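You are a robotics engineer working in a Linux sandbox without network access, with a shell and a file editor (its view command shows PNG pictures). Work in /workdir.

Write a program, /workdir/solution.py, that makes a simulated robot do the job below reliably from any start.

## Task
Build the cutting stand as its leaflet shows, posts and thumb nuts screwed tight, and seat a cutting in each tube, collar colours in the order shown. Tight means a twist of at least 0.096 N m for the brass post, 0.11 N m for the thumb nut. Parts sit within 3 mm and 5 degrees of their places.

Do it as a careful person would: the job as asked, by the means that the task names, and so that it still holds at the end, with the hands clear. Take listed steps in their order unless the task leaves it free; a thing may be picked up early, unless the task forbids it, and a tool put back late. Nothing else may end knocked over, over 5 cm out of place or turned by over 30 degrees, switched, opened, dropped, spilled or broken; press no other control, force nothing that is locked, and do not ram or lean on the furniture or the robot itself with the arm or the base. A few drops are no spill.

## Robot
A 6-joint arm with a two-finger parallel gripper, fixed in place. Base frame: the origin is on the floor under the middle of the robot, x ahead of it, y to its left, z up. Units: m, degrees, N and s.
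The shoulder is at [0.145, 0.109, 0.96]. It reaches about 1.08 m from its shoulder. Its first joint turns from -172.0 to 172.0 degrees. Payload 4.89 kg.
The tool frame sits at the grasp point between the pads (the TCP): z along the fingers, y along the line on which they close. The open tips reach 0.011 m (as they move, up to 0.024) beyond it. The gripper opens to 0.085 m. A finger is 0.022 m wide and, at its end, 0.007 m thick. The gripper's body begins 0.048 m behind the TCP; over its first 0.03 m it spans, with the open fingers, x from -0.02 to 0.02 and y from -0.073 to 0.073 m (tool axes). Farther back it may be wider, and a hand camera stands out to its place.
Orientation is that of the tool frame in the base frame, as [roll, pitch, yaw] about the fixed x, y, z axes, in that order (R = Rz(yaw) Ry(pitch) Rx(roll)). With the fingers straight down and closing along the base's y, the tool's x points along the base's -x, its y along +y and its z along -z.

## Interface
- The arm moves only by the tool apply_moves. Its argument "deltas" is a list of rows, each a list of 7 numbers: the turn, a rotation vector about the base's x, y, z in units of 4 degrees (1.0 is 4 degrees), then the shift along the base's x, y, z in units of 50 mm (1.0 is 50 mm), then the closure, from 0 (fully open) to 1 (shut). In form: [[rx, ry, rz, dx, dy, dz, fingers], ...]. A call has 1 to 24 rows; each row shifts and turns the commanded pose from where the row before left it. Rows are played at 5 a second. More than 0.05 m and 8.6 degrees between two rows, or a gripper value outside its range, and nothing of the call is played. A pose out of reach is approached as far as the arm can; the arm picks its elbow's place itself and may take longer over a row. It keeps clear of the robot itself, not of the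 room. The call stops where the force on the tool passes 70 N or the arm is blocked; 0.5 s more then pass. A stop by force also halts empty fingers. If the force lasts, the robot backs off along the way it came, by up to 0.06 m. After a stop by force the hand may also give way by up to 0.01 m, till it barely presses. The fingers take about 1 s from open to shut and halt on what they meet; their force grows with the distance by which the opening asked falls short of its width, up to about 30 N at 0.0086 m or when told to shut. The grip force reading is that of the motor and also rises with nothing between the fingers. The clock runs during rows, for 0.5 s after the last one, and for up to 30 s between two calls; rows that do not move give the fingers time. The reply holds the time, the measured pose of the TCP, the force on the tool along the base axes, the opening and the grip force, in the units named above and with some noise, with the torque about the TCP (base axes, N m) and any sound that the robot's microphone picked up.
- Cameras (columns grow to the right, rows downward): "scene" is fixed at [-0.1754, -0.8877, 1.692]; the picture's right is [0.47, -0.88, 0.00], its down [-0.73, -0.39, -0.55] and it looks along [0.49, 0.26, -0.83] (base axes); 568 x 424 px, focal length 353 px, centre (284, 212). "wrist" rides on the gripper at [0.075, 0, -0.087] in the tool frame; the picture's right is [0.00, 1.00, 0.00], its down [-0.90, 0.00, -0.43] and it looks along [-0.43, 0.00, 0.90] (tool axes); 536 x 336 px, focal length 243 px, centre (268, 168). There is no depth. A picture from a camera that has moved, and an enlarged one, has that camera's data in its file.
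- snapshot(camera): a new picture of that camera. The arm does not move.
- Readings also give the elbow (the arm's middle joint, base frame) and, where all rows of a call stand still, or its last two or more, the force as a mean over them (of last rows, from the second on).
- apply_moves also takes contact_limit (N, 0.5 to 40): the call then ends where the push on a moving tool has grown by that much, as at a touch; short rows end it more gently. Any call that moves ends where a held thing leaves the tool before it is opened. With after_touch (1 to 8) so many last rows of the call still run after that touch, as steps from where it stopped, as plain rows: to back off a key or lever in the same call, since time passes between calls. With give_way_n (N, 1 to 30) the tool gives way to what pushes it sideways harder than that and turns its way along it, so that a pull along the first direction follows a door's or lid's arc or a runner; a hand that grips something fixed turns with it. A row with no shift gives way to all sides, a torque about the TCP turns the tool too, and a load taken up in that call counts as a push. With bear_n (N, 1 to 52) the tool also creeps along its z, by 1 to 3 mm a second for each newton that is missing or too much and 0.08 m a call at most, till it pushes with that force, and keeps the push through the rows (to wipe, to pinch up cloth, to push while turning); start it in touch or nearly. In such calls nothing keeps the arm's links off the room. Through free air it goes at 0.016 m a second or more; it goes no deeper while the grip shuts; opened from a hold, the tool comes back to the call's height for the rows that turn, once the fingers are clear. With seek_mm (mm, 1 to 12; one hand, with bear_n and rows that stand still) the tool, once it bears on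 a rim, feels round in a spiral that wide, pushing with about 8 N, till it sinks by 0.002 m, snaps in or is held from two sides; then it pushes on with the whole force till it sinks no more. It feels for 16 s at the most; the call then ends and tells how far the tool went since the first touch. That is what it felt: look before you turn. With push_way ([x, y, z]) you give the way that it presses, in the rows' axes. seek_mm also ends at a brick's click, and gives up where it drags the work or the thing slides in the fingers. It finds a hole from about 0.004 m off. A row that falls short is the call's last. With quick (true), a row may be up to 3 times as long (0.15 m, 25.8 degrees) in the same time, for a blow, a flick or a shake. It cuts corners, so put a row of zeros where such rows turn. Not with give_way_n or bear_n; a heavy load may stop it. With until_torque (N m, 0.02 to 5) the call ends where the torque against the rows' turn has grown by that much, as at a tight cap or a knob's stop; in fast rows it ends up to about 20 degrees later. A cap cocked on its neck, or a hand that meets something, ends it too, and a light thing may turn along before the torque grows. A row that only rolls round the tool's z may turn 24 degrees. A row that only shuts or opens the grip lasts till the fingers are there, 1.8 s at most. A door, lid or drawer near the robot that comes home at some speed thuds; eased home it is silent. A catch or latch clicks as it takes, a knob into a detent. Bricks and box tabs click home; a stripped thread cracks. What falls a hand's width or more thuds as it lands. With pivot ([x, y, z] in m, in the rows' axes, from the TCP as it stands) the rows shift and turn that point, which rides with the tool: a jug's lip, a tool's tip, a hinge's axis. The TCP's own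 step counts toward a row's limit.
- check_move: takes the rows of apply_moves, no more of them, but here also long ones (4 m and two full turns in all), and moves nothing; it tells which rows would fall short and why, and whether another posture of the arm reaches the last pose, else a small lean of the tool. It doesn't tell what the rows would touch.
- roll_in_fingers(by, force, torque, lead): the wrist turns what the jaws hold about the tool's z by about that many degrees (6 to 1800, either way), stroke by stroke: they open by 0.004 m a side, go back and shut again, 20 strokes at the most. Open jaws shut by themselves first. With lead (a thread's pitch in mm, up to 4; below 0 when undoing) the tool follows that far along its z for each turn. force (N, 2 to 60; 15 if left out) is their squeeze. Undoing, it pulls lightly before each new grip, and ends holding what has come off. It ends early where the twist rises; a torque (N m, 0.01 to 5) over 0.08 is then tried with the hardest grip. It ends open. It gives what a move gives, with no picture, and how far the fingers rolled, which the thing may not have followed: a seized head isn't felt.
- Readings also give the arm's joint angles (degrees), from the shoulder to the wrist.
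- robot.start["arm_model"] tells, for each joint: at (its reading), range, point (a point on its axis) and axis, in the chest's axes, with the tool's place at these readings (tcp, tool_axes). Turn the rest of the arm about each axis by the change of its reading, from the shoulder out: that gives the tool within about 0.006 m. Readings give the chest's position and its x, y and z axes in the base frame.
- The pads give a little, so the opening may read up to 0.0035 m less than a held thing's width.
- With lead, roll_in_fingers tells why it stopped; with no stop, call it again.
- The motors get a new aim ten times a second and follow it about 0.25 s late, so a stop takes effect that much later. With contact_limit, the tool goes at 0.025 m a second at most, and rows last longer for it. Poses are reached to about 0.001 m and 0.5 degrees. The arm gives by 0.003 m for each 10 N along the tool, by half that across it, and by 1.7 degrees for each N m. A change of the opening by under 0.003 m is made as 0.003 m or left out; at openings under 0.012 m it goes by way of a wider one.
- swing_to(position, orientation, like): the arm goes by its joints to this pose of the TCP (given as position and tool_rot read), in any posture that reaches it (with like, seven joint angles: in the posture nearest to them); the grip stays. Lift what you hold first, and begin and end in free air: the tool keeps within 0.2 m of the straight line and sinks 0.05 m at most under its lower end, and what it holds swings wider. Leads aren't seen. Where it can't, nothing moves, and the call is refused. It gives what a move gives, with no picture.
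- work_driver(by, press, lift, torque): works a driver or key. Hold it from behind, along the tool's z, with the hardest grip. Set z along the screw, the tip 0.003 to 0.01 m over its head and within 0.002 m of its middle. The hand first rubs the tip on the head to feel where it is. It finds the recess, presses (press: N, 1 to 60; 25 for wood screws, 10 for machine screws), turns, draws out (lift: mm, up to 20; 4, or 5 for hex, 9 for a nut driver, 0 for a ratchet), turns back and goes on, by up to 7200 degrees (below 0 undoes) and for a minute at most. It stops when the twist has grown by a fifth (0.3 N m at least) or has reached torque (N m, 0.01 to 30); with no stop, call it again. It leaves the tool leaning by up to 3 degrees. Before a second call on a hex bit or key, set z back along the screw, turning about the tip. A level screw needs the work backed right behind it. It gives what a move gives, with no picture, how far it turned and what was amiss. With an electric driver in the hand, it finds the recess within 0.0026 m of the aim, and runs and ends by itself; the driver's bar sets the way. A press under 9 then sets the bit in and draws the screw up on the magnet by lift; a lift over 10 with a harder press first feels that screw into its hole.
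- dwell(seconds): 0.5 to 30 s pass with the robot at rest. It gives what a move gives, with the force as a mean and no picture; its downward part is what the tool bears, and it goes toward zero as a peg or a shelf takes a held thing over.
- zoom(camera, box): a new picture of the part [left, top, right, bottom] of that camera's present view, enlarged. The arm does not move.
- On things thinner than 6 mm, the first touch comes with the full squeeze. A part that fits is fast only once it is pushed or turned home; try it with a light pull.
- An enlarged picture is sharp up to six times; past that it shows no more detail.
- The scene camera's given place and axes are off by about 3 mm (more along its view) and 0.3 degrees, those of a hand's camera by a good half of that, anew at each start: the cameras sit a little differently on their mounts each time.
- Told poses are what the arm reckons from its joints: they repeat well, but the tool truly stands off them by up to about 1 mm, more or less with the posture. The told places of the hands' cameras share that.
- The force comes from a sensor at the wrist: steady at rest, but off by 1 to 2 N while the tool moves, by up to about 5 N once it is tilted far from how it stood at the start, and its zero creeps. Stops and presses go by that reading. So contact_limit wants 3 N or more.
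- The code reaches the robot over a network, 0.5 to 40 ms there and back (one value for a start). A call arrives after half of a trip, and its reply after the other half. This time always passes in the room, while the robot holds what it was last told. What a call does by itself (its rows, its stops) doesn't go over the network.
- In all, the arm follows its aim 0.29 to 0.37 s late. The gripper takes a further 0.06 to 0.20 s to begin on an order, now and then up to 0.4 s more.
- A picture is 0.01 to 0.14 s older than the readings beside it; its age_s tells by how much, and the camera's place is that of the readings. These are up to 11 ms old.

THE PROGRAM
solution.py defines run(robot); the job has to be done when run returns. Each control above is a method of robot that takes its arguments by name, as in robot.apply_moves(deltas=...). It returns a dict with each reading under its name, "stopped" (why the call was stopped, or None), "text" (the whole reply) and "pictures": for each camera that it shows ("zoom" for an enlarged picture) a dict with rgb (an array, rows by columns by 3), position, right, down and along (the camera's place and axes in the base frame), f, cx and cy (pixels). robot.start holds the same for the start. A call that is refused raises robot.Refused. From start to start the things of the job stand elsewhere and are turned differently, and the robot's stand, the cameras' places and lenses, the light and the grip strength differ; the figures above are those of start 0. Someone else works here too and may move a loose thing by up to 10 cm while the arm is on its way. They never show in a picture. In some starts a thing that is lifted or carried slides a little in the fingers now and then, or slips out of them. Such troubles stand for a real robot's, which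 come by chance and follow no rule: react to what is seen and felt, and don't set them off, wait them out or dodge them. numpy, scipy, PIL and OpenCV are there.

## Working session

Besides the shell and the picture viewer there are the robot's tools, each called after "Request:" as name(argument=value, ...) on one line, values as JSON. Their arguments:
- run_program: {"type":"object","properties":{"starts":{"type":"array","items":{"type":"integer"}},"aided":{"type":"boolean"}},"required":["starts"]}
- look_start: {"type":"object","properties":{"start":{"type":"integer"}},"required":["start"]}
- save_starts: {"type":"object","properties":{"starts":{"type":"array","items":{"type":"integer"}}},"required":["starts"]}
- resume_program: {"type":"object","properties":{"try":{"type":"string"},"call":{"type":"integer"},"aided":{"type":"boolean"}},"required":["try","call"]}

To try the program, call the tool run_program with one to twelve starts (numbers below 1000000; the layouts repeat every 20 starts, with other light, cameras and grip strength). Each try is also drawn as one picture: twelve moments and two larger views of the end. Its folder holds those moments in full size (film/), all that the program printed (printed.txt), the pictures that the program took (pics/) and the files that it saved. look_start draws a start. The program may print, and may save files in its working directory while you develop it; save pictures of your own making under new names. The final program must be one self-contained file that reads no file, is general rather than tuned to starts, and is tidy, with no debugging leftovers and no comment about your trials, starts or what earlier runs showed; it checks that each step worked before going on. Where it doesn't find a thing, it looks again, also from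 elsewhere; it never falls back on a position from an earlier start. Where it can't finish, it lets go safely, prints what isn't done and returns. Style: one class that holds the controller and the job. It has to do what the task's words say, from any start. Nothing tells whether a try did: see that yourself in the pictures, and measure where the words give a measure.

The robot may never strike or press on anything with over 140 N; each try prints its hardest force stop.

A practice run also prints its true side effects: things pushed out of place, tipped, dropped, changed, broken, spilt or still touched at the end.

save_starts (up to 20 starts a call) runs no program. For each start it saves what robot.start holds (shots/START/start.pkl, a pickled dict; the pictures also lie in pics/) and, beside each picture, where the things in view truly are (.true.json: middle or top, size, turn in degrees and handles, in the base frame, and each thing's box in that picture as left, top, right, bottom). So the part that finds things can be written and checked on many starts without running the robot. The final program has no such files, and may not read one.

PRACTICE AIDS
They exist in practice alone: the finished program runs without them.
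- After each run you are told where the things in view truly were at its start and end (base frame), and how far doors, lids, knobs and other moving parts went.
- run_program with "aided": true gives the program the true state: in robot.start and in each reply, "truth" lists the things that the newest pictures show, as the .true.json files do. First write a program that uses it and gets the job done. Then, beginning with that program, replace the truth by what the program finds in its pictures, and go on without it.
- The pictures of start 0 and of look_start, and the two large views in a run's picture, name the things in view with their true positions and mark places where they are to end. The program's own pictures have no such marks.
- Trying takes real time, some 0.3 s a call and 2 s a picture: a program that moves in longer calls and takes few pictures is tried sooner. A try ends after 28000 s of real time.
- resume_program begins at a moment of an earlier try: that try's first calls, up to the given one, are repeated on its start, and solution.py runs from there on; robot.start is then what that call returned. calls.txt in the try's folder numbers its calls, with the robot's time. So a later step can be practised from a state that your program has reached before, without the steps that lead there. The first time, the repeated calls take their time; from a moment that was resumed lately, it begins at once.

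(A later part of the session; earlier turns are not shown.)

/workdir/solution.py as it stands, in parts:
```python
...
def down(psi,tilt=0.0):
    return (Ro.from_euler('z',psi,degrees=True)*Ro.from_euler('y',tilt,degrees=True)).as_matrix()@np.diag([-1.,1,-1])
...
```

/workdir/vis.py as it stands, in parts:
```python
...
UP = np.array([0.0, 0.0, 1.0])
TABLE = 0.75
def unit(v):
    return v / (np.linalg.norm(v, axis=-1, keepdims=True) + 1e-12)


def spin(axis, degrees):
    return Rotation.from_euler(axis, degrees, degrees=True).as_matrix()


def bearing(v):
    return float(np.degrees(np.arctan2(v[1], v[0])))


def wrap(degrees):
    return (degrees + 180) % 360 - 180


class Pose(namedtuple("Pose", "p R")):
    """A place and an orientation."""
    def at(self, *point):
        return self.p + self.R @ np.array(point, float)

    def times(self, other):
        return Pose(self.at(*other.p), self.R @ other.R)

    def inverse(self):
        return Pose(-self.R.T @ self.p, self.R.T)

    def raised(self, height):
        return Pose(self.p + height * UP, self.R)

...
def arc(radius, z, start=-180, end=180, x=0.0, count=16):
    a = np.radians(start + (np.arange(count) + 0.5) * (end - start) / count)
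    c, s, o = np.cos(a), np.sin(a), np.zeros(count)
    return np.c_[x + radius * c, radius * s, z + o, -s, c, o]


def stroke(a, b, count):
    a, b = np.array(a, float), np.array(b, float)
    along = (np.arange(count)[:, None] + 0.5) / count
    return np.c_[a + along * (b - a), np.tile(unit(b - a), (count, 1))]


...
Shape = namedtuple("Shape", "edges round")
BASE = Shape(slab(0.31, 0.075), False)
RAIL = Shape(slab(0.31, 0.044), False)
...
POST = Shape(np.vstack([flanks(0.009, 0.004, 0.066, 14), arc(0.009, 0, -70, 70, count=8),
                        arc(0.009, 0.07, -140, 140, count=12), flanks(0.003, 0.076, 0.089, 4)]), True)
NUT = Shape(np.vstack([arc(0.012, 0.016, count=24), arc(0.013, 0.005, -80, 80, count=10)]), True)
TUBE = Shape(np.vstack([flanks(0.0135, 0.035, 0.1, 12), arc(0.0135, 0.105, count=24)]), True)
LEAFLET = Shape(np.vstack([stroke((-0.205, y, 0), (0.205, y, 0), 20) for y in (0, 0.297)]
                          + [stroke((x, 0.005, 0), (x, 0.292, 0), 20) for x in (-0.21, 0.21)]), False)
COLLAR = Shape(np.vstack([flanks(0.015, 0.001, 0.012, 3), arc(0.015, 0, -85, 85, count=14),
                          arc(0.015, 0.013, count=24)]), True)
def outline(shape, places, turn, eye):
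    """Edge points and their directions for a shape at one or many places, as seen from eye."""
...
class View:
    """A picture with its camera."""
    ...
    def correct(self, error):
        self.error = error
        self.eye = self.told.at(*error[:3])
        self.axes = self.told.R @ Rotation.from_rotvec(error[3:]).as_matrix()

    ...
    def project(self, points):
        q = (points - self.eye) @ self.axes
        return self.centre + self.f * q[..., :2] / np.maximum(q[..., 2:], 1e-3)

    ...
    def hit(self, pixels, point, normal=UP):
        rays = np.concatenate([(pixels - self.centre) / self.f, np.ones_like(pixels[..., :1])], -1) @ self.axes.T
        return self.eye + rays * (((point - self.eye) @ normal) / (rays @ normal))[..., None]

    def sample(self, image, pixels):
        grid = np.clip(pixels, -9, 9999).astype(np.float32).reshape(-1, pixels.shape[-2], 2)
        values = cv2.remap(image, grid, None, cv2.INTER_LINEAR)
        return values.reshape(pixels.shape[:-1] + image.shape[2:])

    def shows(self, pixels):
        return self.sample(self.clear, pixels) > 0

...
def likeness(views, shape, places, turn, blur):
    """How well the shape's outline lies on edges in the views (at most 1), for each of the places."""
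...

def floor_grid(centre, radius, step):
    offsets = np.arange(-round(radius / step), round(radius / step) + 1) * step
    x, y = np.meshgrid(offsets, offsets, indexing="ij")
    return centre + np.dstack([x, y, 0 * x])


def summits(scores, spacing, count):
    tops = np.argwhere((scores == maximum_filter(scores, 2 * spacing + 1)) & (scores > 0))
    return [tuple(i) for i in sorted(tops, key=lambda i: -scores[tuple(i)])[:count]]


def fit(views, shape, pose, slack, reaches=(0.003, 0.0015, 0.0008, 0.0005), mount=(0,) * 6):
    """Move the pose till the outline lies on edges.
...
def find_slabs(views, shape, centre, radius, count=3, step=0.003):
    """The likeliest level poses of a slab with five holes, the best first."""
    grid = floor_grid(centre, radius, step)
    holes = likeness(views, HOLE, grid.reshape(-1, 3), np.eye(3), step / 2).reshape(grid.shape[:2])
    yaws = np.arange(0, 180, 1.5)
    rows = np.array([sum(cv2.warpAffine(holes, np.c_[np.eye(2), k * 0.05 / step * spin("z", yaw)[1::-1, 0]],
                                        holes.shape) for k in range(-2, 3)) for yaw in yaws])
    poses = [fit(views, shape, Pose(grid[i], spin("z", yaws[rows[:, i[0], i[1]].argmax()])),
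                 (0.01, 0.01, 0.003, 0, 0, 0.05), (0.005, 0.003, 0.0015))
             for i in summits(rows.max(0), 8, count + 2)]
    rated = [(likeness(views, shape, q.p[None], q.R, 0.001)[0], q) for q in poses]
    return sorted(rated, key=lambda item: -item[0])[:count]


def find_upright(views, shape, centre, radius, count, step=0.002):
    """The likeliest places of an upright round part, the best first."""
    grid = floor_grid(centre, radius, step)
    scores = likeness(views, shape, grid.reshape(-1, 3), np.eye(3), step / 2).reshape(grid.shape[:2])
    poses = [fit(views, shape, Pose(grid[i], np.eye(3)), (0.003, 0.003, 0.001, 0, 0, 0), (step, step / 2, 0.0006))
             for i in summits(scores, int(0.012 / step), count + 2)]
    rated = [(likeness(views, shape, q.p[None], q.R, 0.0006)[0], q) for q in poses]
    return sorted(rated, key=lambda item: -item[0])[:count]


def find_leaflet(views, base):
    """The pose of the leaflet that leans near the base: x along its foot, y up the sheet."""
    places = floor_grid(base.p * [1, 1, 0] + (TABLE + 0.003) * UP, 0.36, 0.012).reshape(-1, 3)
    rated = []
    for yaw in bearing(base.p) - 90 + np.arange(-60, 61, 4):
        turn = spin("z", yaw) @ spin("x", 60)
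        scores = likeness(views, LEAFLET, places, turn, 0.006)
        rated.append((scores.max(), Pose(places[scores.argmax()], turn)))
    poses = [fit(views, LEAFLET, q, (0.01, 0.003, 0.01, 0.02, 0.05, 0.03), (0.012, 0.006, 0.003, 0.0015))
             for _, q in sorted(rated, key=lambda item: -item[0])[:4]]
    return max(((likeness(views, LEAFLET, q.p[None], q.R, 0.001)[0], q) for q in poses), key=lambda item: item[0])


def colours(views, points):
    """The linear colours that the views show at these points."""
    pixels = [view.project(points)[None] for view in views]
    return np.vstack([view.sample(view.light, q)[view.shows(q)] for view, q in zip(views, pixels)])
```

View /workdir/view/a.png

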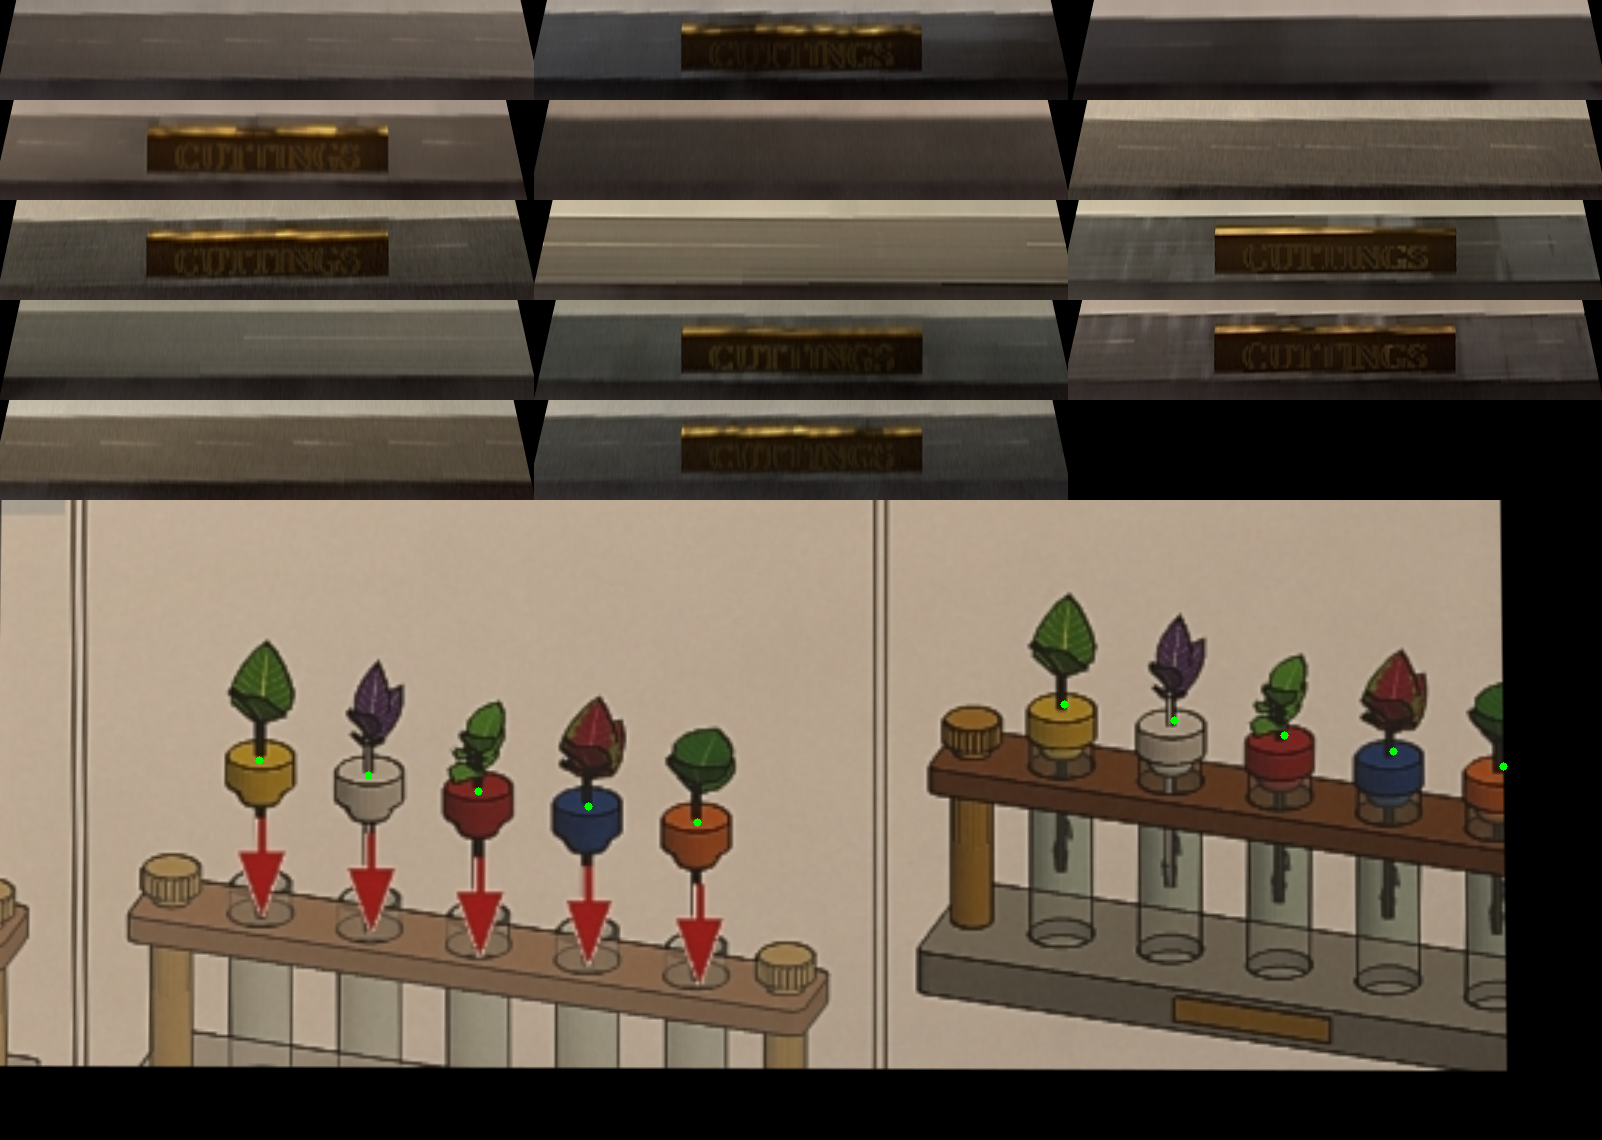

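View /workdir/start0/pics/000_scene.png

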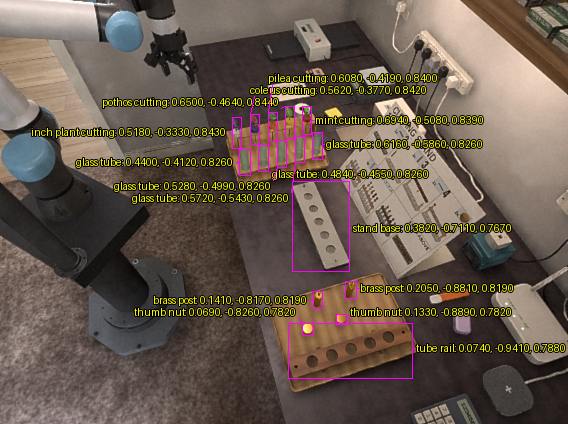

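```bash
cd /workdir && python3 - <<'EOF'
s=open('vis.py').read()
a=s.index("def find_leaflet");
s=s[:a]+'''def find_leaflet(views, base):
    """The likeliest pose of a leaflet that leans near the base: x along its foot, y up the sheet."""
    grid = floor_grid(base.p * [1, 1, 0] + (TABLE + 0.004) * UP, 0.42, 0.012)
    turns = [spin("z", bearing(base.p) - 90 + yaw) @ spin("x", 60) for yaw in range(-60, 61, 4)]
    scores = np.array([likeness(views, LEAFLET, grid.reshape(-1, 3), turn, 0.006).reshape(grid.shape[:2])
                       for turn in turns])
    poses = [fit(views, LEAFLET, Pose(grid[i, j], turns[k]), (0.01, 0.003, 0.01, 0.02, 0.05, 0.03),
                 (0.012, 0.006, 0.003, 0.0015)) for k, i, j in summits(scores, 2, 8)]
    return ranked(views, LEAFLET, poses)[0]


def colours(views, points):
    """The linear colours that the views show at these points."""
    pixels = [view.project(points)[None] for view in views]
    return np.vstack([view.sample(view.light, q)[view.shows(q)] for view, q in zip(views, pixels)])


def tint(colour, white):
    """A colour without its brightness and without the cast of the light."""
    colour = (colour / white) ** (1 / 2.2)
    return colour / (colour.max(-1, keepdims=True) + 1e-9)
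'''
s=s.replace('''    rated = [(likeness(views, shape, q.p[None], q.R, 0.001)[0], q) for q in poses]
    return sorted(rated, key=lambda item: -item[0])[:count]
''','''    return ranked(views, shape, poses)[:count]
''').replace('''    rated = [(likeness(views, shape, q.p[None], q.R, 0.0006)[0], q) for q in poses]
    return sorted(rated, key=lambda item: -item[0])[:count]
''','''    return ranked(views, shape, poses)[:count]
''')
s=s.replace('''def floor_grid(''','''def rating(views, shape, pose):
    return float(likeness(views, shape, pose.p[None], pose.R, 0.0005)[0])


def ranked(views, shape, poses):
    return sorted(((rating(views, shape, pose), pose) for pose in poses), key=lambda item: -item[0])


def floor_grid(''')
open('vis.py','w').write(s)
EOF
cat > job.py <<'EOF'


DOWN = np.diag([-1.0, 1.0, -1.0])
CLEAR = TABLE + 0.185
STUDS = (-0.141, 0.141)
WELLS = (-0.1, -0.05, 0.0, 0.05, 0.1)
TINTS = {"yellow": (1, 0.85, 0.36), "white": (1, 0.97, 0.96), "red": (1, 0.43, 0.4), "blue": (0.52, 0.65, 1),
         "orange": (1, 0.58, 0.3), "brass": (1, 0.7, 0.24)}
COLLARS = ("yellow", "white", "red", "blue", "orange")

# Heights in m. rest: of the shape's origin over the table as laid out; seat: over the base when built;
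# tips, low, high: of the fingertips in a grip and of the part's ends, over the origin;
# entry: how far the part goes into its place; lift: how far up it is free of its holder and neighbours.
Kind = namedtuple("Kind", "name shape skin width rest seat tips low high entry lift")
POSTS = Kind("post", POST, stroke((0.009, 0, 0.01), (0.009, 0, 0.06), 12),
             0.018, 0.023, 0.0, 0.04, 0.0, 0.091, 0.012, 0.03)
NUTS = Kind("thumb nut", NUT, np.vstack([arc(0.008, 0.016), arc(0.013, 0.01, -60, 60)]),
            0.026, 0.023, 0.082, 0.004, 0.0, 0.016, 0.009, 0.03)
RAILS = Kind("rail", RAIL, None, 0.044, 0.043, 0.082, -0.016, -0.012, 0.0, 0.021, 0.03)
TUBES = Kind("tube", TUBE, None, 0.027, 0.022, -0.008, 0.093, 0.0, 0.105, 0.09, 0.115)
CUTTINGS = Kind("cutting", COLLAR, np.vstack([arc(0.015, 0.0065, -70, 70), arc(0.012, 0.013, -90, 90)]),
                0.03, 0.098, 0.097, 0.003, -0.066, 0.055, 0.066, 0.13)
HAND = np.array([(0, y, z) for y in (-0.04, 0.04) for z in (0.02,)] + [(0, y, -0.05) for y in (-0.075, 0.075)]
                + list(product((0.06, 0.1), (-0.03, 0.03), (-0.07, -0.11)))
                + list(product((-0.045, 0.045), (-0.045, 0.045), (-0.09, -0.18))))


class Unfinished(Exception):
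    """A step could not be done."""


def tool(heading, lean=0.0):
    """The hand with its camera looking along heading and its fingers leaning that way from straight down."""
    return spin("z", heading) @ spin("y", -lean) @ DOWN


def closure(width):
    return float(np.clip(1 - width / 0.085, 0, 1))


class StandBuilder:
    """Drives the arm and builds the cutting stand."""

    def __init__(self, robot):
        self.robot = robot
        self.reply = dict(robot.start)
        self.fingers = 0.0
        self.error = np.zeros(6)
        self.wrist = View(robot.start["pictures"]["wrist"], self.error)
        self.mount = self.hand.inverse().times(self.wrist.told)
        self.root = robot.start["chest position"] + np.array(robot.start["arm_model"]["point"][0])
        self.base = self.leaflet = self.white = self.held = self.row = None
        self.survey_views, self.stock, self.surveys = [], {}, 0
        self.built = []

    # The arm

    def call(self, control, **arguments):
        self.reply.update(getattr(self.robot, control)(**arguments))
        return self.reply["stopped"]

    @property
    def hand(self):
        return Pose(np.array(self.reply["position"]), spin("xyz", self.reply["tool_rot"]))

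    def azimuth(self, point):
        return bearing(point - self.root)

    def posture(self, hand):
        """How much reach (m) is left at this pose, and the angle of the wrist's last joint."""
        wrist = hand.at(0, 0, -0.242) - self.root
        swing = bearing(wrist) - np.degrees(np.arcsin(0.134 / max(np.hypot(*wrist[:2]), 0.2)))
        across = spin("z", swing)[:, 1]
        link = unit(np.cross(hand.R[:, 2], across))
        roll = np.degrees(np.arctan2(hand.R[:, 2] @ np.cross(hand.R[:, 0], link), -link @ hand.R[:, 0]))
        return 0.811 - np.linalg.norm(wrist - 0.1 * link - 0.134 * across), roll

    def load(self):
        """The corners of the hand and of what it holds, in the hand's frame."""
        if self.held is None:
            return HAND
        kind, inside = self.held
        x = 0.155 if kind is RAILS else kind.width / 2
        corners = product((-x, x), (-kind.width / 2, kind.width / 2), (kind.low, kind.high))
        return np.vstack([HAND, [inside.at(*corner) for corner in corners]])

    def room(self, hand):
        """How far the hand and its load are from coming too near the leaflet."""
        if self.leaflet is None:
            return 1.0
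        q = (hand.p + self.load() @ hand.R.T - self.leaflet.p) @ self.leaflet.R
        gap = np.c_[np.abs(q[:, 0]) - 0.21, q[:, 1] - 0.3, q[:, 2]]
        return float(np.linalg.norm(np.maximum(gap, 0), axis=1).min() + min(gap.max(1).min(), 0)) - 0.012

    def feasible(self, hand):
        reach, roll = self.posture(hand)
        return reach > 0 and abs(roll) < 168 and self.room(hand) > 0

    def play(self, poses, rest=0, **options):
        """Send the hand through these poses in straight pieces; tells why it stopped, if it did."""
        rows, before = [], self.hand
        for pose in poses:
            turn = Rotation.from_matrix(pose.R @ before.R.T).as_rotvec(degrees=True)
            shift = pose.p - before.p
            count = int(max(np.linalg.norm(shift) / (0.005 if options else 0.042), np.linalg.norm(turn) / 8.2)) + 1
            rows += [[*(turn / count / 4), *(shift / count / 0.05), self.fingers]] * count
            before = pose
        rows = np.array(rows + [[0] * 6 + [self.fingers]] * rest, float).tolist()
        for first in range(0, len(rows), 24):
            if self.call("apply_moves", deltas=rows[first:first + 24], **options):
                break
        return self.reply["stopped"]

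    def shift(self, vector, **options):
        return self.play([Pose(self.hand.p + vector, self.hand.R)], **options)

    def settle(self, goal):
        """Go to the goal and work off what the joints' friction leaves of the way."""
        self.play([goal])
        for _ in range(4):
            hand = self.hand
            turn = Rotation.from_matrix(goal.R @ hand.R.T)
            if np.linalg.norm((goal.p - hand.p)[:2]) < 0.0005 and np.degrees(turn.magnitude()) < 0.3:
                break
            self.play([Pose(hand.p + 0.7 * (goal.p - hand.p), (turn ** 0.7).as_matrix() @ hand.R)])

    def cruise(self, turn):
        """The height at which the hand and its load pass over everything but the leaflet."""
        return CLEAR - min((self.load() @ turn.T)[:, 2].min(), -0.024)

    def travel(self, goal, rest=0):
        """Go up, across and down to the goal, within reach and clear of the leaflet."""
        ends = []
        for pose in (self.hand, goal):
            angles = Rotation.from_matrix(pose.R @ DOWN).as_euler("ZYX", degrees=True)
            middle = self.azimuth(pose.p) - 10 - self.posture(pose)[1]
            angles[0] = middle + wrap(angles[0] - middle)
            ends.append(np.r_[pose.p, angles])
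        high = [np.r_[end[:2], max(end[2], self.cruise(spin("ZYX", end[3:]) @ DOWN)), end[3:]] for end in ends]
        path = []
        for a, b in zip([ends[0]] + high, high + [ends[1]]):
            count = int(np.ceil(max(np.linalg.norm((b - a)[:3]) / 0.04, np.linalg.norm((b - a)[3:]) / 8)))
            path += [self.eased(Pose(q[:3], spin("ZYX", q[3:]) @ DOWN)) for q in np.linspace(a, b, count + 1)[1:]]
        if self.play(path[:-1] + [goal], rest):
            raise Unfinished("the arm was stopped on its way: " + str(self.reply["stopped"]))

    def eased(self, hand):
        """The pose, drawn toward the robot as far as reach and the leaflet demand."""
        step = 0.004 * unit((self.root - hand.p) * [1, 1, 0])
        for _ in range(60):
            if self.posture(hand)[0] > -0.002 and self.room(hand) > -0.002:
                break
            hand = Pose(hand.p + step, hand.R)
        return hand

    def grip(self, width):
        self.fingers = closure(width)
        self.play([], 1)
        return self.reply["grip_width"]

    # The eyes

    def picture(self, point, half):
        """A picture by the hand's camera, enlarged to show half (m) above and below the point."""
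        camera = self.hand.times(self.mount)
        x, y, z = camera.inverse().at(*point)
        size = np.array(self.wrist.clear.shape[::-1], float)
        extent = size / 2 * np.clip(2 * half * self.wrist.f / max(z, 0.01) / size[1], 1 / 6, 1)
        middle = np.clip(self.wrist.centre + self.wrist.f * np.array([x, y]) / max(z, 0.01), extent, size - extent)
        self.call("zoom", camera="wrist", box=[*(middle - extent).tolist(), *(middle + extent).tolist()])
        return View(self.reply["pictures"]["zoom"], self.error, self.hand, self.reply["grip_width"])

    def viewpoint(self, point, heading, distance, slant):
        """A pose from which the camera sees the point along heading, at least this slanted; or None."""
        for extra in range(0, 41, 4):
            turn = tool(heading, max(slant + extra - 16, 0))
            sight = tool(heading, slant + extra)[:, 2]
            hand = Pose(point - distance * sight - turn @ self.mount.p, turn)
            hand = Pose(hand.p + sight * min(0, (self.cruise(turn) - hand.p[2]) / sight[2]), turn)
            if self.feasible(hand) and self.room(hand) > 0.02:
                return hand
        return None

    def look(self, point, headings, distance, slant, half, count=1):
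        """Pictures of the point along the first few of these headings that the arm can take."""
        views = []
        for heading in headings:
            hand = self.viewpoint(point, heading, distance, slant)
            if hand is not None and len(views) < count:
                self.travel(hand, 2)
                views.append(self.picture(point, half))
        return views

    def survey(self):
        """Look over the whole work area, each time from other places."""
        self.call("snapshot", camera="scene")
        self.scene = View(self.reply["pictures"]["scene"], np.zeros(6))
        self.middle = self.scene.hit(self.scene.centre, TABLE * UP)
        skew = (15, -20, 35)[self.surveys % 3]
        self.surveys += 1
        self.survey_views, self.stock = [], {}
        for radius, way in ((0.56, 1), (0.78, -1)):
            for offset in (-27 * way, 0, 27 * way):
                azimuth = self.azimuth(self.middle) + offset
                point = self.root * [1, 1, 0] + spin("z", azimuth)[:, 0] * radius + (TABLE + 0.04) * UP
                self.survey_views += self.look(point, (azimuth + way * skew, azimuth), 0.42, 18, 1)

    def shade(self, views, kind, pose):
        """For each named colour, the share of the part's skin that has it."""
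        skin = Shape(kind.skin, True)
        seen = np.vstack([colours([view], outline(skin, *pose, view.eye)[0]) for view in views])
        tints = tint(seen, self.white)
        return {name: np.sum(np.linalg.norm(tints - value, axis=1) < 0.19) / max(len(tints), 1)
                for name, value in TINTS.items()}

    def has_colour(self, views, kind, pose, colour):
        if kind.skin is None:
            return True
        shares = self.shade(views, kind, pose)
        if kind is CUTTINGS:
            return shares[colour] > 0.2 and colour == max(COLLARS, key=shares.get)
        return shares["brass"] > 0.3

    def search(self, views, kind, centre, radius, colour=None, step=0.002):
        """The loose parts of this kind that the views show around the centre, the clearest first."""
        centre = centre * [1, 1, 0] + (TABLE + kind.rest) * UP
        if kind is RAILS:
            found = find_slabs(views, RAIL, centre, radius)
        else:
            found = find_upright(views, kind.shape, centre, radius, 3 + int(25 * radius), step)
        return [(score, pose) for score, pose in found
                if score > 0.35 and not self.on_stand(pose.p) and self.has_colour(views, kind, pose, colour)]

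    def on_stand(self, point):
        return bool(np.all(np.abs(self.base.inverse().at(*point)[:2]) < (0.16, 0.04)))

    # The base and the leaflet

    def find_base(self):
        """Find the base in the survey, and find out from it how the hand's camera truly sits."""
        for _ in range(3):
            self.survey()
            for _, guess in find_slabs(self.survey_views, BASE, self.middle + 0.021 * UP, 0.55, 2):
                score, leaflet = find_leaflet(self.survey_views[3:], guess)
                self.note("leaflet", score, leaflet)
                if score < 0.6:
                    continue
                self.leaflet = leaflet
                azimuth = self.azimuth(guess.p)
                views = self.look(guess.p, azimuth + np.array([140, 70]), 0.3, 8, 0.17, 2)
                views += self.look(guess.p, [azimuth], 0.3, 45, 0.17)
                views += self.look(guess.p, azimuth - np.array([70, 140]), 0.3, 8, 0.17, 2)
                views += self.look(guess.p, [azimuth], 0.45, 15, 0.17)
                guess = find_slabs(views, BASE, guess.p, 0.2)[0][1]
                pose = fit(views, BASE, guess, (0.005, 0.005, 0.005, 0, 0, 0.02), (0.006, 0.004, 0.002, 0.001, 0.0006),
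                           (0.002, 0.002, 0.002, 0.004, 0.004, 0.004))
                self.note("base", min(rating([view], BASE, pose) for view in views), pose, views[0].error * 1000)
                if min(rating([view], BASE, pose) for view in views) > 0.6:
                    self.base, self.error = pose, views[0].error
                    for view in self.survey_views:
                        view.correct(self.error)
                    spots = [pose.at(x, y, 0) for x in np.linspace(-0.12, 0.12, 13) for y in (-0.026, 0.026)]
                    self.white = np.median(colours(views, np.array(spots)), 0)
                    return
        raise Unfinished("the base and its leaflet were not found")

    def find_front(self):
        """Turn the base's frame so that its nameplate is on the side of negative y."""
        for distance in (0.3, 0.36):
            for base in sorted((self.base, self.base.times(Pose(np.zeros(3), spin("z", 180)))),
                               key=lambda pose: -pose.R[:, 1] @ (pose.p - self.root)):
                for view in self.look(base.at(0, -0.0375, -0.011), base.yaw + np.array([90, 65, 115]), distance, 35, 0.06):
                    plate, beside = (colours([view], np.array([base.at(s * x, -0.038, z) for x in xs for s in (-1, 1)
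                                                               for z in (-0.008, -0.011, -0.014)]))
                                     for xs in (np.linspace(0.002, 0.03, 8), np.linspace(0.048, 0.07, 8)))
                    if min(len(plate), len(beside)) < 10:
                        continue
                    blue = tint(np.median(plate, 0), np.median(beside, 0))[2]
                    self.note("plate", blue)
                    if blue < 0.75 or blue > 0.92:
                        self.base = base if blue < 0.75 else base.times(Pose(np.zeros(3), spin("z", 180)))
                        return
        raise Unfinished("the nameplate was not made out")

    def read_order(self):
        """The collar colours, from left to right as the leaflet's last two drawings show them."""
        spots = np.array([[(x + 0.0137 * k + dx, y - 0.00194 * k + dy, 0) for x, y in ((-0.0776, 0.0752), (0.0229, 0.081))
                           for dx in (-0.0025, 0.0025) for dy in (-0.001, 0.001)] for k in range(5)])
        wanted = np.array([TINTS[name] for name in COLLARS])
        for skew, slant in ((0, 48), (-15, 40), (15, 40)):
            for view in self.look(self.leaflet.at(0, 0.08, 0), self.leaflet.yaw + 90 + skew + np.array([0, -25, 25]),
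                                  0.38, slant, 0.075):
                costs = dict.fromkeys(permutations(range(5)), np.inf)
                for dx, dy in product(np.arange(-0.005, 0.0051, 0.001), np.arange(-0.007, 0.0071, 0.001)):
                    pixels = view.project(self.leaflet.p + (spots + (dx, dy, 0)) @ self.leaflet.R.T)
                    tints = tint(view.sample(view.light, pixels), self.white)
                    misses = np.linalg.norm(tints[:, :, None] - wanted, axis=3).mean(1)
                    for order in costs:
                        costs[order] = min(costs[order], misses[range(5), order].mean())
                best, second = sorted(costs, key=costs.get)[:2]
                self.note("order", [COLLARS[i] for i in best], costs[best], costs[second])
                if costs[best] < 0.15 and costs[second] > costs[best] + 0.025:
                    return [COLLARS[i] for i in best]
        raise Unfinished("the order of the collars could not be read from the leaflet")

    def stand_shape(self):
        """The edges of the stand as built so far, in the base's frame."""
        if RAILS.name not in self.built:
            return BASE
        return Shape(np.vstack([RAIL.edges + [0, 0, RAILS.seat, 0, 0, 0], BASE.edges[80:]]), False)

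    def check_stand(self):
        """Look at the stand from its side, follow it if it has moved, and return the view."""
        shape = self.stand_shape()
        for attempt in range(4):
            across = sorted(self.base.yaw + np.array([90, -90]), key=lambda h: abs(wrap(h - self.azimuth(self.base.p))))
            headings = np.roll([*across, self.azimuth(self.base.p)], -(attempt // 2))
            views = self.look(self.base.p + 0.04 * UP, headings, 0.26 + 0.05 * attempt, 14, 0.11 + 0.3 * attempt)
            if not views:
                continue
            guesses = [self.base]
            if attempt:
                top = RAILS.seat if shape is not BASE else 0.0
                found = find_slabs(views, RAIL if top else BASE, self.base.p + top * UP, 0.3)
                guesses = [Pose(np.r_[q.p[:2], self.base.p[2]],
                                spin("z", self.base.yaw + wrap(2 * (q.yaw - self.base.yaw)) / 2)) for _, q in found]
            rated = ranked(views, shape, [fit(views, shape, q, (0.003, 0.003, 0, 0, 0, 0.02)) for q in guesses])
            self.note("stand", *rated[0]) if rated else None
            if rated and rated[0][0] > 0.5:
                self.base = rated[0][1]
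                return views[0]
        raise Unfinished("the stand is no longer to be seen")

    def comfort(self, base):
        """The least margin of reach or of room over the poses that building on this base takes."""
        hands = [Pose(base.at(x, 0, z), tool(heading)) for x in STUDS for z in (0.064, 0.135) for heading in range(0, 360, 30)]
        hands += [Pose(base.at(x, 0, 0.258), tool(base.yaw + 90)) for x in WELLS]
        return min(min(self.posture(hand)[0], self.room(hand)) for hand in hands)

    def free_table(self, points):
        """Whether the survey shows bare table, or the base itself, at all these points."""
        for point in points:
            if not self.on_stand(point):
                seen = colours(self.survey_views, point[None]) / self.white
                if not len(seen) or np.median(seen.max(1)) > 0.4:
                    return False
        return True

    def bring_base_within_reach(self):
        """Slide the base by the least that lets the hand work upright over all of it."""
        if self.comfort(self.base) > 0:
            return
        rim = np.r_[BASE.edges[80::3, :3] * (1.03, 1.15, 1)] - 0.021 * UP
        options = []
        for distance, way, turn in product(np.arange(0, 0.046, 0.015), range(-60, 61, 20), range(-24, 25, 4)):
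            pose = Pose(self.base.p - distance * spin("z", self.azimuth(self.base.p) + way)[:, 0],
                        spin("z", turn) @ self.base.R)
            options.append((distance + abs(turn) / 600 - 10 * min(self.comfort(pose) - 0.004, 0), pose))
        goal = next((pose for _, pose in sorted(options, key=lambda item: item[0])
                     if self.free_table(pose.p + rim @ pose.R.T)), self.base)
        self.note("slide", self.comfort(self.base), self.comfort(goal), self.base, goal)
        self.check_stand()
        holds = [Pose(np.array([x, 0, 0.002]), tool(heading, lean)) for x in (0, -0.04, 0.04) for lean in (0, 15)
                 for heading in (0, 180)]
        for hold in holds:
            start = self.base.times(hold)
            if all(self.feasible(hand) for hand in (start, start.raised(0.03), goal.times(hold))):
                self.fingers = 0.0
                self.travel(start.raised(0.03))
                self.settle(start.raised(0.025))
                if not self.shift(-0.025 * UP, contact_limit=5) and self.grip(0) > 0.07:
                    self.play([goal.times(hold)])
                    self.base = self.hand.times(hold.inverse())
                    self.base = Pose(np.r_[self.base.p[:2], goal.p[2]], spin("z", self.base.yaw))
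                self.grip(0.085)
                self.shift(0.03 * UP)
                break
        self.check_stand()

    # Taking a part

    def candidates(self, kind, colour):
        key = kind.name, colour
        if key not in self.stock:
            found = self.search(self.survey_views, kind, self.middle, 0.55, colour, 0.003)
            self.note("stock", key, [(round(score, 2), pose.p) for score, pose in found])
            found = [pose for score, pose in found if score > 0.72 * found[0][0]][:1 if kind is RAILS else 5]
            self.stock[key] = sorted(found, key=lambda pose: np.linalg.norm(pose.p - self.root))
        return self.stock[key]

    def grasps(self, kind, pose):
        """The poses in which the hand may take the part, the plainest first."""
        azimuth = self.azimuth(pose.p)
        if kind is RAILS:
            ways = [(pose.yaw + flip, sign * lean, x) for lean in range(0, 36, 5) for x in (0, -0.025, 0.025, -0.05, 0.05)
                    for flip, sign in product((180, 0), (1, -1))]
        elif kind is CUTTINGS:
            ways = [(self.row + flip, 0, 0) for flip in (90, -90)]
        else:
            ways = [(azimuth + flip, lean * sign, 0) for lean in range(0, 31, 4) for flip, sign in ((0, 1), (150, -1))]
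        for heading, lean, x in ways:
            turn = tool(heading, lean)
            tips = pose.at(x, 0, kind.tips + 0.011 * abs(turn[2, 0]))
            hand = Pose(tips - 0.024 * turn[:, 2], turn)
            if self.feasible(hand) and self.feasible(hand.raised(max(kind.lift, kind.high - kind.tips + 0.012))):
                yield hand

    def refine(self, views, kind, pose):
        slack = (0.003, 0.003, 0.0005 * (len(views) > 1), 0, 0, 0.02 * (kind is RAILS))
        pose = fit(views, kind.shape, pose, slack)
        return rating(views[-1:], kind.shape, pose), pose

    def take(self, kind, guess, colour):
        """Look closely at the part, close the fingers on it and lift it; tells whether it came along."""
        azimuth = self.azimuth(guess.p)
        self.fingers = closure(kind.width + 0.02)
        headings = (self.row + 90, self.row - 90) if kind is CUTTINGS else (azimuth + 50, azimuth)
        views = self.look(guess.p + kind.high / 2 * UP, headings, 0.22, 22, 0.17 if kind is RAILS else 0.06)
        found = self.search(views, kind, guess.p, 0.2 if kind is RAILS else 0.026, colour) if views else []
        self.note("close", kind, *(found[0] if found else ()))
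        hand = next(self.grasps(kind, found[0][1]), None) if found else None
        if hand is None:
            return False
        pose, drop = found[0][1], kind.high - kind.tips + 0.01
        hold = Pose(hand.p - pose.p, hand.R)
        self.travel(hand.raised(drop), 2)
        views.append(self.picture(pose.p + kind.high / 2 * UP, 0.17 if kind is RAILS else 0.05))
        score, pose = self.refine(views, kind, pose)
        self.note("over", kind, score, pose)
        if score < 0.3:
            return False
        hand = Pose(pose.p + hold.p, spin("z", pose.yaw - found[0][1].yaw) @ hold.R)
        self.settle(hand.raised(drop))
        if self.shift((hand.p[2] - self.hand.p[2]) * UP, contact_limit=5):
            self.shift(drop * UP)
            return False
        self.settle(hand)
        inside = self.hand.inverse().times(pose)
        width = self.grip(0.027 if kind is CUTTINGS else 0)
        self.note("grip", kind, width, self.reply["finger_force"], self.reply["ft_force"])
        if abs(width - kind.width) > 0.0035:
            self.let_go(kind, drop)
            return False
        inside = Pose(inside.p * [1, 0, 1], inside.R)
        self.held = kind, inside
        self.note("held0", kind, *self.in_hand())
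        self.shift(kind.lift * UP, rest=2)
        self.note("held1", kind, *self.in_hand())
        return self.holding()

    def holding(self):
        if self.held is not None and self.reply["grip_width"] < self.held[0].width - 0.0028:
            self.held = None
        return self.held is not None

    def in_hand(self):
        """Where the held part is in the fingers, by a new picture, and how sure that is."""
        kind, inside = self.held
        pose = self.hand.times(inside)
        view = self.picture(pose.at(0, 0, kind.high / 2), 0.17 if kind is RAILS else max(kind.high / 2, 0.028))
        turn = pose.R if kind is RAILS else np.c_[np.cross(self.hand.R[:, 1], pose.R[:, 2]), self.hand.R[:, 1], pose.R[:, 2]]
        pose = fit([view], kind.shape, Pose(pose.p, turn), (0.002, 0.001, 0.002, 0, 0.02, 0))
        return rating([view], kind.shape, pose), pose

    def fetch(self, kind, colour=None):
        for _ in range(4):
            stock = self.candidates(kind, colour)
            if stock and self.take(kind, stock.pop(0), colour):
                return
            self.survey()
        raise Unfinished(f"no {colour + ' ' if colour else ''}{kind.name} could be picked up")

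    def let_go(self, kind, rise):
        self.held = None
        self.grip(kind.width + (0.008 if kind is CUTTINGS else 0.014))
        self.shift(rise * UP)

    # Putting a part in its place

    def seat(self, kind, x):
        return Pose(self.base.at(x, 0, kind.seat), self.base.R)

    def over_seat(self, kind, x):
        """The pose of the hand that has the held part in its seat."""
        inside = self.held[1]
        if kind is RAILS:
            yaws = (0, 180)
        elif kind is CUTTINGS:
            yaws = (-self.row, 180 - self.row)
        else:
            own = bearing(-self.hand.R[:, 0]) - self.hand.times(inside).yaw
            yaws = np.array((0, 180, 90, -90) if kind is TUBES else (90, -90, 0, 180)) - own
        hands = [self.seat(kind, x).times(Pose(np.zeros(3), spin("z", yaw))).times(inside.inverse()) for yaw in yaws]
        hands = [hand for hand in hands if self.feasible(hand) and self.feasible(hand.raised(kind.entry + 0.01))]
        if not hands:
            raise Unfinished(f"the place of the {kind.name} is out of reach")
        return hands[0] if kind is CUTTINGS else min(hands[:2], key=lambda hand: abs(self.posture(hand)[1]))

    def insert(self, kind, x):
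        """Bring the held part over its place and lower it in; tells whether it went in."""
        self.check_stand()
        if not self.holding():
            return False
        hand = self.over_seat(kind, x)
        self.travel(hand.raised(kind.entry + 0.012))
        self.settle(hand.raised(kind.entry + 0.006))
        self.note("held2", kind, *self.in_hand())
        if not self.holding():
            return False
        free = {POSTS.name: 0.0055, NUTS.name: 0.0075}.get(kind.name, 0.002)
        for attempt in range(3):
            self.shift((hand.p[2] - 0.003 - self.hand.p[2]) * UP, contact_limit=5)
            self.note("lowered", kind, self.hand.p - hand.p, self.reply["ft_force"], self.reply["stopped"])
            if self.hand.p[2] - hand.p[2] < free:
                return True
            self.call("apply_moves", deltas=[[0] * 6 + [self.fingers]] * 3, bear_n=8, seek_mm=4 + attempt, push_way=[0, 0, -1])
            self.note("sought", kind, self.hand.p - hand.p, self.reply["ft_force"], self.reply["stopped"])
            if self.hand.p[2] - hand.p[2] < free:
                return True
        return False

    def screw(self, kind, x):
        """Turn the post or nut down till it is tight; tells whether it is."""
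        if self.hand.R[2, 2] > -0.999:
            self.let_go(kind, kind.high - kind.tips + 0.008)
            seat = self.seat(kind, x).raised(kind.tips + 0.024 + 0.005)
            hand = Pose(seat.p, tool(bearing(-self.hand.R[:, 0])))
            self.settle(hand.raised(kind.high - kind.tips + 0.008))
            self.shift((hand.p[2] - self.hand.p[2]) * UP, contact_limit=5)
        self.held = None
        for _ in range(4):
            self.call("roll_in_fingers", by=1440, force=15, torque=0.2, lead=1.0)
            self.note("rolled", kind, self.reply["fingers rolled"], self.reply["stopped"], self.hand.p - self.seat(kind, x).p)
            if self.reply["stopped"]:
                break
        self.grip(0)
        twists = []
        for _ in range(12):
            self.play([Pose(self.hand.p, spin("z", -0.7) @ self.hand.R)], 2)
            twists.append(self.reply["torque"][2])
            if twists[-1] > 0.14:
                break
        self.note("twist", kind, twists)
        return twists[-1] > 0.14

    def mount_part(self, kind, x, colour=None):
        for _ in range(3):
            self.fetch(kind, colour)
            if not self.insert(kind, x):
                if self.held is not None:
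                    raise Unfinished(f"the {kind.name} does not go in")
                self.survey()
                continue
            if kind in (POSTS, NUTS):
                self.screw(kind, x)
            self.let_go(kind, kind.high - kind.tips + 0.015)
            view = self.picture(self.seat(kind, x).at(0, 0, kind.high / 2), 0.17 if kind is RAILS else 0.05)
            self.note("placed", kind, *self.refine([view], kind, self.seat(kind, x)))
            self.built.append(kind.name)
            return
        raise Unfinished(f"the {kind.name} was lost again and again")

    def find_row(self):
        """The way that the row of cuttings runs, away from the robot; their leaves stand across it."""
        places = np.array([pose.p for colour in COLLARS for pose in self.candidates(CUTTINGS, colour)[:1]])
        way = np.linalg.svd(places - places.mean(0))[2][0]
        self.row = bearing(way * np.sign(way @ (places.mean(0) - self.root)))

    def build(self):
        self.find_base()
        self.find_front()
        order = self.read_order()
        self.bring_base_within_reach()
        for x in STUDS:
            self.mount_part(POSTS, x)
        self.mount_part(RAILS, 0.0)
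        for x in STUDS:
            self.mount_part(NUTS, x)
        for x in WELLS:
            self.mount_part(TUBES, x)
        self.find_row()
        for x, colour in zip(WELLS, order):
            self.mount_part(CUTTINGS, x, colour)
        self.check_stand()

    def note(self, *items):
        pass
EOF
sed -i 's/if kind in (POSTS, NUTS):/if kind is POSTS or kind is NUTS:/' job.py
cat > hooks.py <<'EOF'


import sys, pickle, traceback, time
np.set_printoptions(precision=4, suppress=True, linewidth=200)
NAMES = {"post": ("post", 0.0455), "thumb nut": ("nut", 0.008), "rail": ("rail", -0.006), "tube": ("glass", 0.0525), "cutting": ("cutting", -0.007)}


class Dev(StandBuilder):
    def __init__(self, robot):
        self.n = 0; self.truth = []; self.log = open("log.txt", "w", buffering=1); self.views = []; self.last = {}
        super().__init__(robot)

    def call(self, control, **a):
        self.n += 1
        r = getattr(self.robot, control)(**a)
        self.reply.update(r)
        if r.get("pictures"): self.truth = r.get("truth") or []
        std = ('text','time','position','tool_rot','ft_force','torque','grip_width','finger_force','joint angles','elbow',"joints allow a turn about the tool's z of",'chest position','chest axes','truth','pictures','mean force')
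        odd = {k: v for k, v in r.items() if k not in std and v is not None}
        if odd or "reach" in r["text"]: print("   !", self.n, control, odd, "REACH" if "reach" in r["text"] else "", r.get("position"), r.get("ft_force"), r.get("grip_width"), file=self.log)
        return r["stopped"]

    def picture(self, point, half):
        v = super().picture(point, half)
        self.views.append(dict(n=self.n, pic=self.reply["pictures"]["zoom"], hand=tuple(self.hand), w=self.reply["grip_width"], truth=self.truth, error=self.error))
        return v

    def note(self, *items):
        out = []; kind = next((i for i in items if isinstance(i, Kind)), None)
        for i in items:
            if isinstance(i, Kind): out.append(i.name)
            elif isinstance(i, Pose):
                out.append(f"{i.p} yaw {i.yaw:.1f} tilt {np.degrees(np.arccos(min(1, i.R[2, 2]))):.1f}")
                name, h = NAMES[kind.name] if kind else ("base", -0.005)
                ts = [t for t in self.truth if name in t["name"]]
                if ts and items[0] not in ("leaflet", "slide"):
                    c = i.at(0, 0, h); t = min(ts, key=lambda t: np.linalg.norm(c - t["centre"]))
                    out.append(f"ERR {((c - t['centre']) * 1000).round(1)} tyaw {t['yaw']} ttilt {t['tilt']}")
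                    if str(items[0]).startswith("held"):
                        out.append(f"TRUEIN {(self.hand.inverse().at(*t['centre']) * 1000).round(1)} NOM {(self.held[1].at(0, 0, h) * 1000).round(1)} w {self.reply['grip_width']}")
            elif isinstance(i, float): out.append(f"{i:.3f}")
            else: out.append(str(i))
        print(self.n, self.reply["time"], *out, file=self.log)


def run(robot):
    b = Dev(robot)
    try:
        b.build()
        print("done", b.n, "calls", b.reply["time"], "s", round(time.process_time()), "cpu")
    except Exception as e:
        traceback.print_exc(file=b.log); print("FAILED", repr(e), b.built)
    pickle.dump(b.views, open("views.pkl", "wb"))
EOF
cat vis.py job.py hooks.py > solution.py && python3 -c "import solution"
```

```text
(no output)
```

Request:
run_program(starts=[36,20], aided=true)

```text
start 36: the program ran to its end; ended at 1199 s after 473 calls; force stops 0; side effects: cs mint is still touched; picture: runs/011_start36/film.png
truly, at the start (base frame, m): stand base middle [0.426, -0.545, 0.767], turned -133.0 degrees; tube rail middle [0.124, -0.767, 0.788], turned -45.0 degrees; glass tube middle [0.467, -0.248, 0.826], turned -135.0 degrees; pothos cutting middle [0.677, -0.301, 0.844], turned -45.0 degrees; glass tube middle [0.511, -0.292, 0.826], turned -135.0 degrees; inch plant cutting middle [0.546, -0.17, 0.843], turned -45.0 degrees; glass tube middle [0.555, -0.336, 0.826], turned -135.0 degrees; mint cutting middle [0.721, -0.345, 0.839], turned -45.0 degrees; glass tube middle [0.599, -0.38, 0.826], turned -135.0 degrees; coleus cutting middle [0.59, -0.214, 0.842], turned -45.0 degrees; glass tube middle [0.643, -0.424, 0.826], turned -135.0 degrees; pilea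 cutting middle [0.635, -0.256, 0.84], turned -45.0 degrees; brass post middle [0.191, -0.643, 0.819], turned -135.0 degrees; brass post middle [0.255, -0.707, 0.819], turned -135.0 degrees; thumb nut middle [0.119, -0.652, 0.782], turned -135.0 degrees; thumb nut middle [0.182, -0.716, 0.782], turned -135.0 degrees
truly, at the end (base frame, m): stand base middle [0.428, -0.545, 0.767], turned -132.0 degrees; tube rail middle [0.429, -0.545, 0.848], turned -132.0 degrees; glass tube middle [0.496, -0.471, 0.816], turned 124.0 degrees; pothos cutting middle [0.497, -0.471, 0.864], turned -131.0 degrees; glass tube middle [0.463, -0.508, 0.816], turned 125.0 degrees; inch plant cutting middle [0.463, -0.508, 0.863], turned -134.0 degrees; glass tube middle [0.429, -0.545, 0.816], turned 126.0 degrees; mint cutting middle [0.063, -0.731, 1.07], turned 155.0 degrees; glass tube middle [0.395, -0.582, 0.816], turned 127.0 degrees; coleus cutting middle [0.59, -0.214, 0.842], turned -45.0 degrees; glass tube middle [0.362, -0.619, 0.816], turned 126.0 degrees; pilea cutting middle [0.635, -0.256, 0.84], turned -45.0 degrees; brass post middle [0.522, -0.44, 0.818], turned -99.0 degrees; brass post middle [0.333, -0.649, 0.818], turned -100.0 degrees; thumb nut middle [0.522, -0.44, 0.862], turned -115.0 degrees; thumb nut middle [0.333, -0.649, 0.862], turned -111.0 degrees
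FAILED Unfinished('no red cutting could be picked up') ['post', 'post', 'rail', 'thumb nut', 'thumb nut', 'tube', 'tube', 'tube', 'tube', 'tube', 'cutting', 'cutting']

start 20: the program ran to its end; ended at 119 s after 82 calls; force stops 0; side effects: cs post on the floor; picture: runs/011_start20/film.png
truly, at the start (base frame, m): stand base middle [0.382, -0.711, 0.767], turned -134.0 degrees; tube rail middle [0.074, -0.941, 0.788], turned -45.0 degrees; glass tube middle [0.44, -0.412, 0.826], turned -135.0 degrees; pothos cutting middle [0.65, -0.464, 0.844], turned -45.0 degrees; glass tube middle [0.484, -0.455, 0.826], turned -135.0 degrees; inch plant cutting middle [0.518, -0.333, 0.843], turned -45.0 degrees; glass tube middle [0.528, -0.499, 0.826], turned -135.0 degrees; mint cutting middle [0.694, -0.508, 0.839], turned -45.0 degrees; glass tube middle [0.572, -0.543, 0.826], turned -135.0 degrees; coleus cutting middle [0.562, -0.377, 0.842], turned -45.0 degrees; glass tube middle [0.616, -0.586, 0.826], turned -135.0 degrees; pilea cutting middle [0.608, -0.419, 0.84], turned -45.0 degrees; brass post middle [0.141, -0.817, 0.819], turned -135.0 degrees; brass post middle [0.205, -0.881, 0.819], turned -135.0 degrees; thumb nut middle [0.069, -0.826, 0.782], turned -135.0 degrees; thumb nut middle [0.133, -0.889, 0.782], turned -135.0 degrees
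truly, at the end (base frame, m): stand base middle [0.382, -0.711, 0.767], turned -134.0 degrees; tube rail middle [0.074, -0.941, 0.788], turned -45.0 degrees; glass tube middle [0.44, -0.412, 0.826], turned -135.0 degrees; pothos cutting middle [0.65, -0.464, 0.844], turned -45.0 degrees; glass tube middle [0.484, -0.455, 0.826], turned -135.0 degrees; inch plant cutting middle [0.518, -0.333, 0.843], turned -45.0 degrees; glass tube middle [0.528, -0.499, 0.826], turned -135.0 degrees; mint cutting middle [0.694, -0.508, 0.839], turned -45.0 degrees; glass tube middle [0.572, -0.543, 0.826], turned -135.0 degrees; coleus cutting middle [0.562, -0.377, 0.842], turned -45.0 degrees; glass tube middle [0.616, -0.586, 0.826], turned -135.0 degrees; pilea cutting middle [0.608, -0.419, 0.84], turned -45.0 degrees; brass post middle [-0.05, -0.669, 0.009], turned -159.0 degrees; brass post middle [0.285, -0.723, 0.776], turned -148.0 degrees; thumb nut middle [0.069, -0.826, 0.782], turned -135.0 degrees; thumb nut middle [0.133, -0.889, 0.782], turned -135.0 degrees
FAILED Unfinished('the arm was stopped on its way: stopped in row 11: the held thing left the tool; the commanded pose is now the measured one') []
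```

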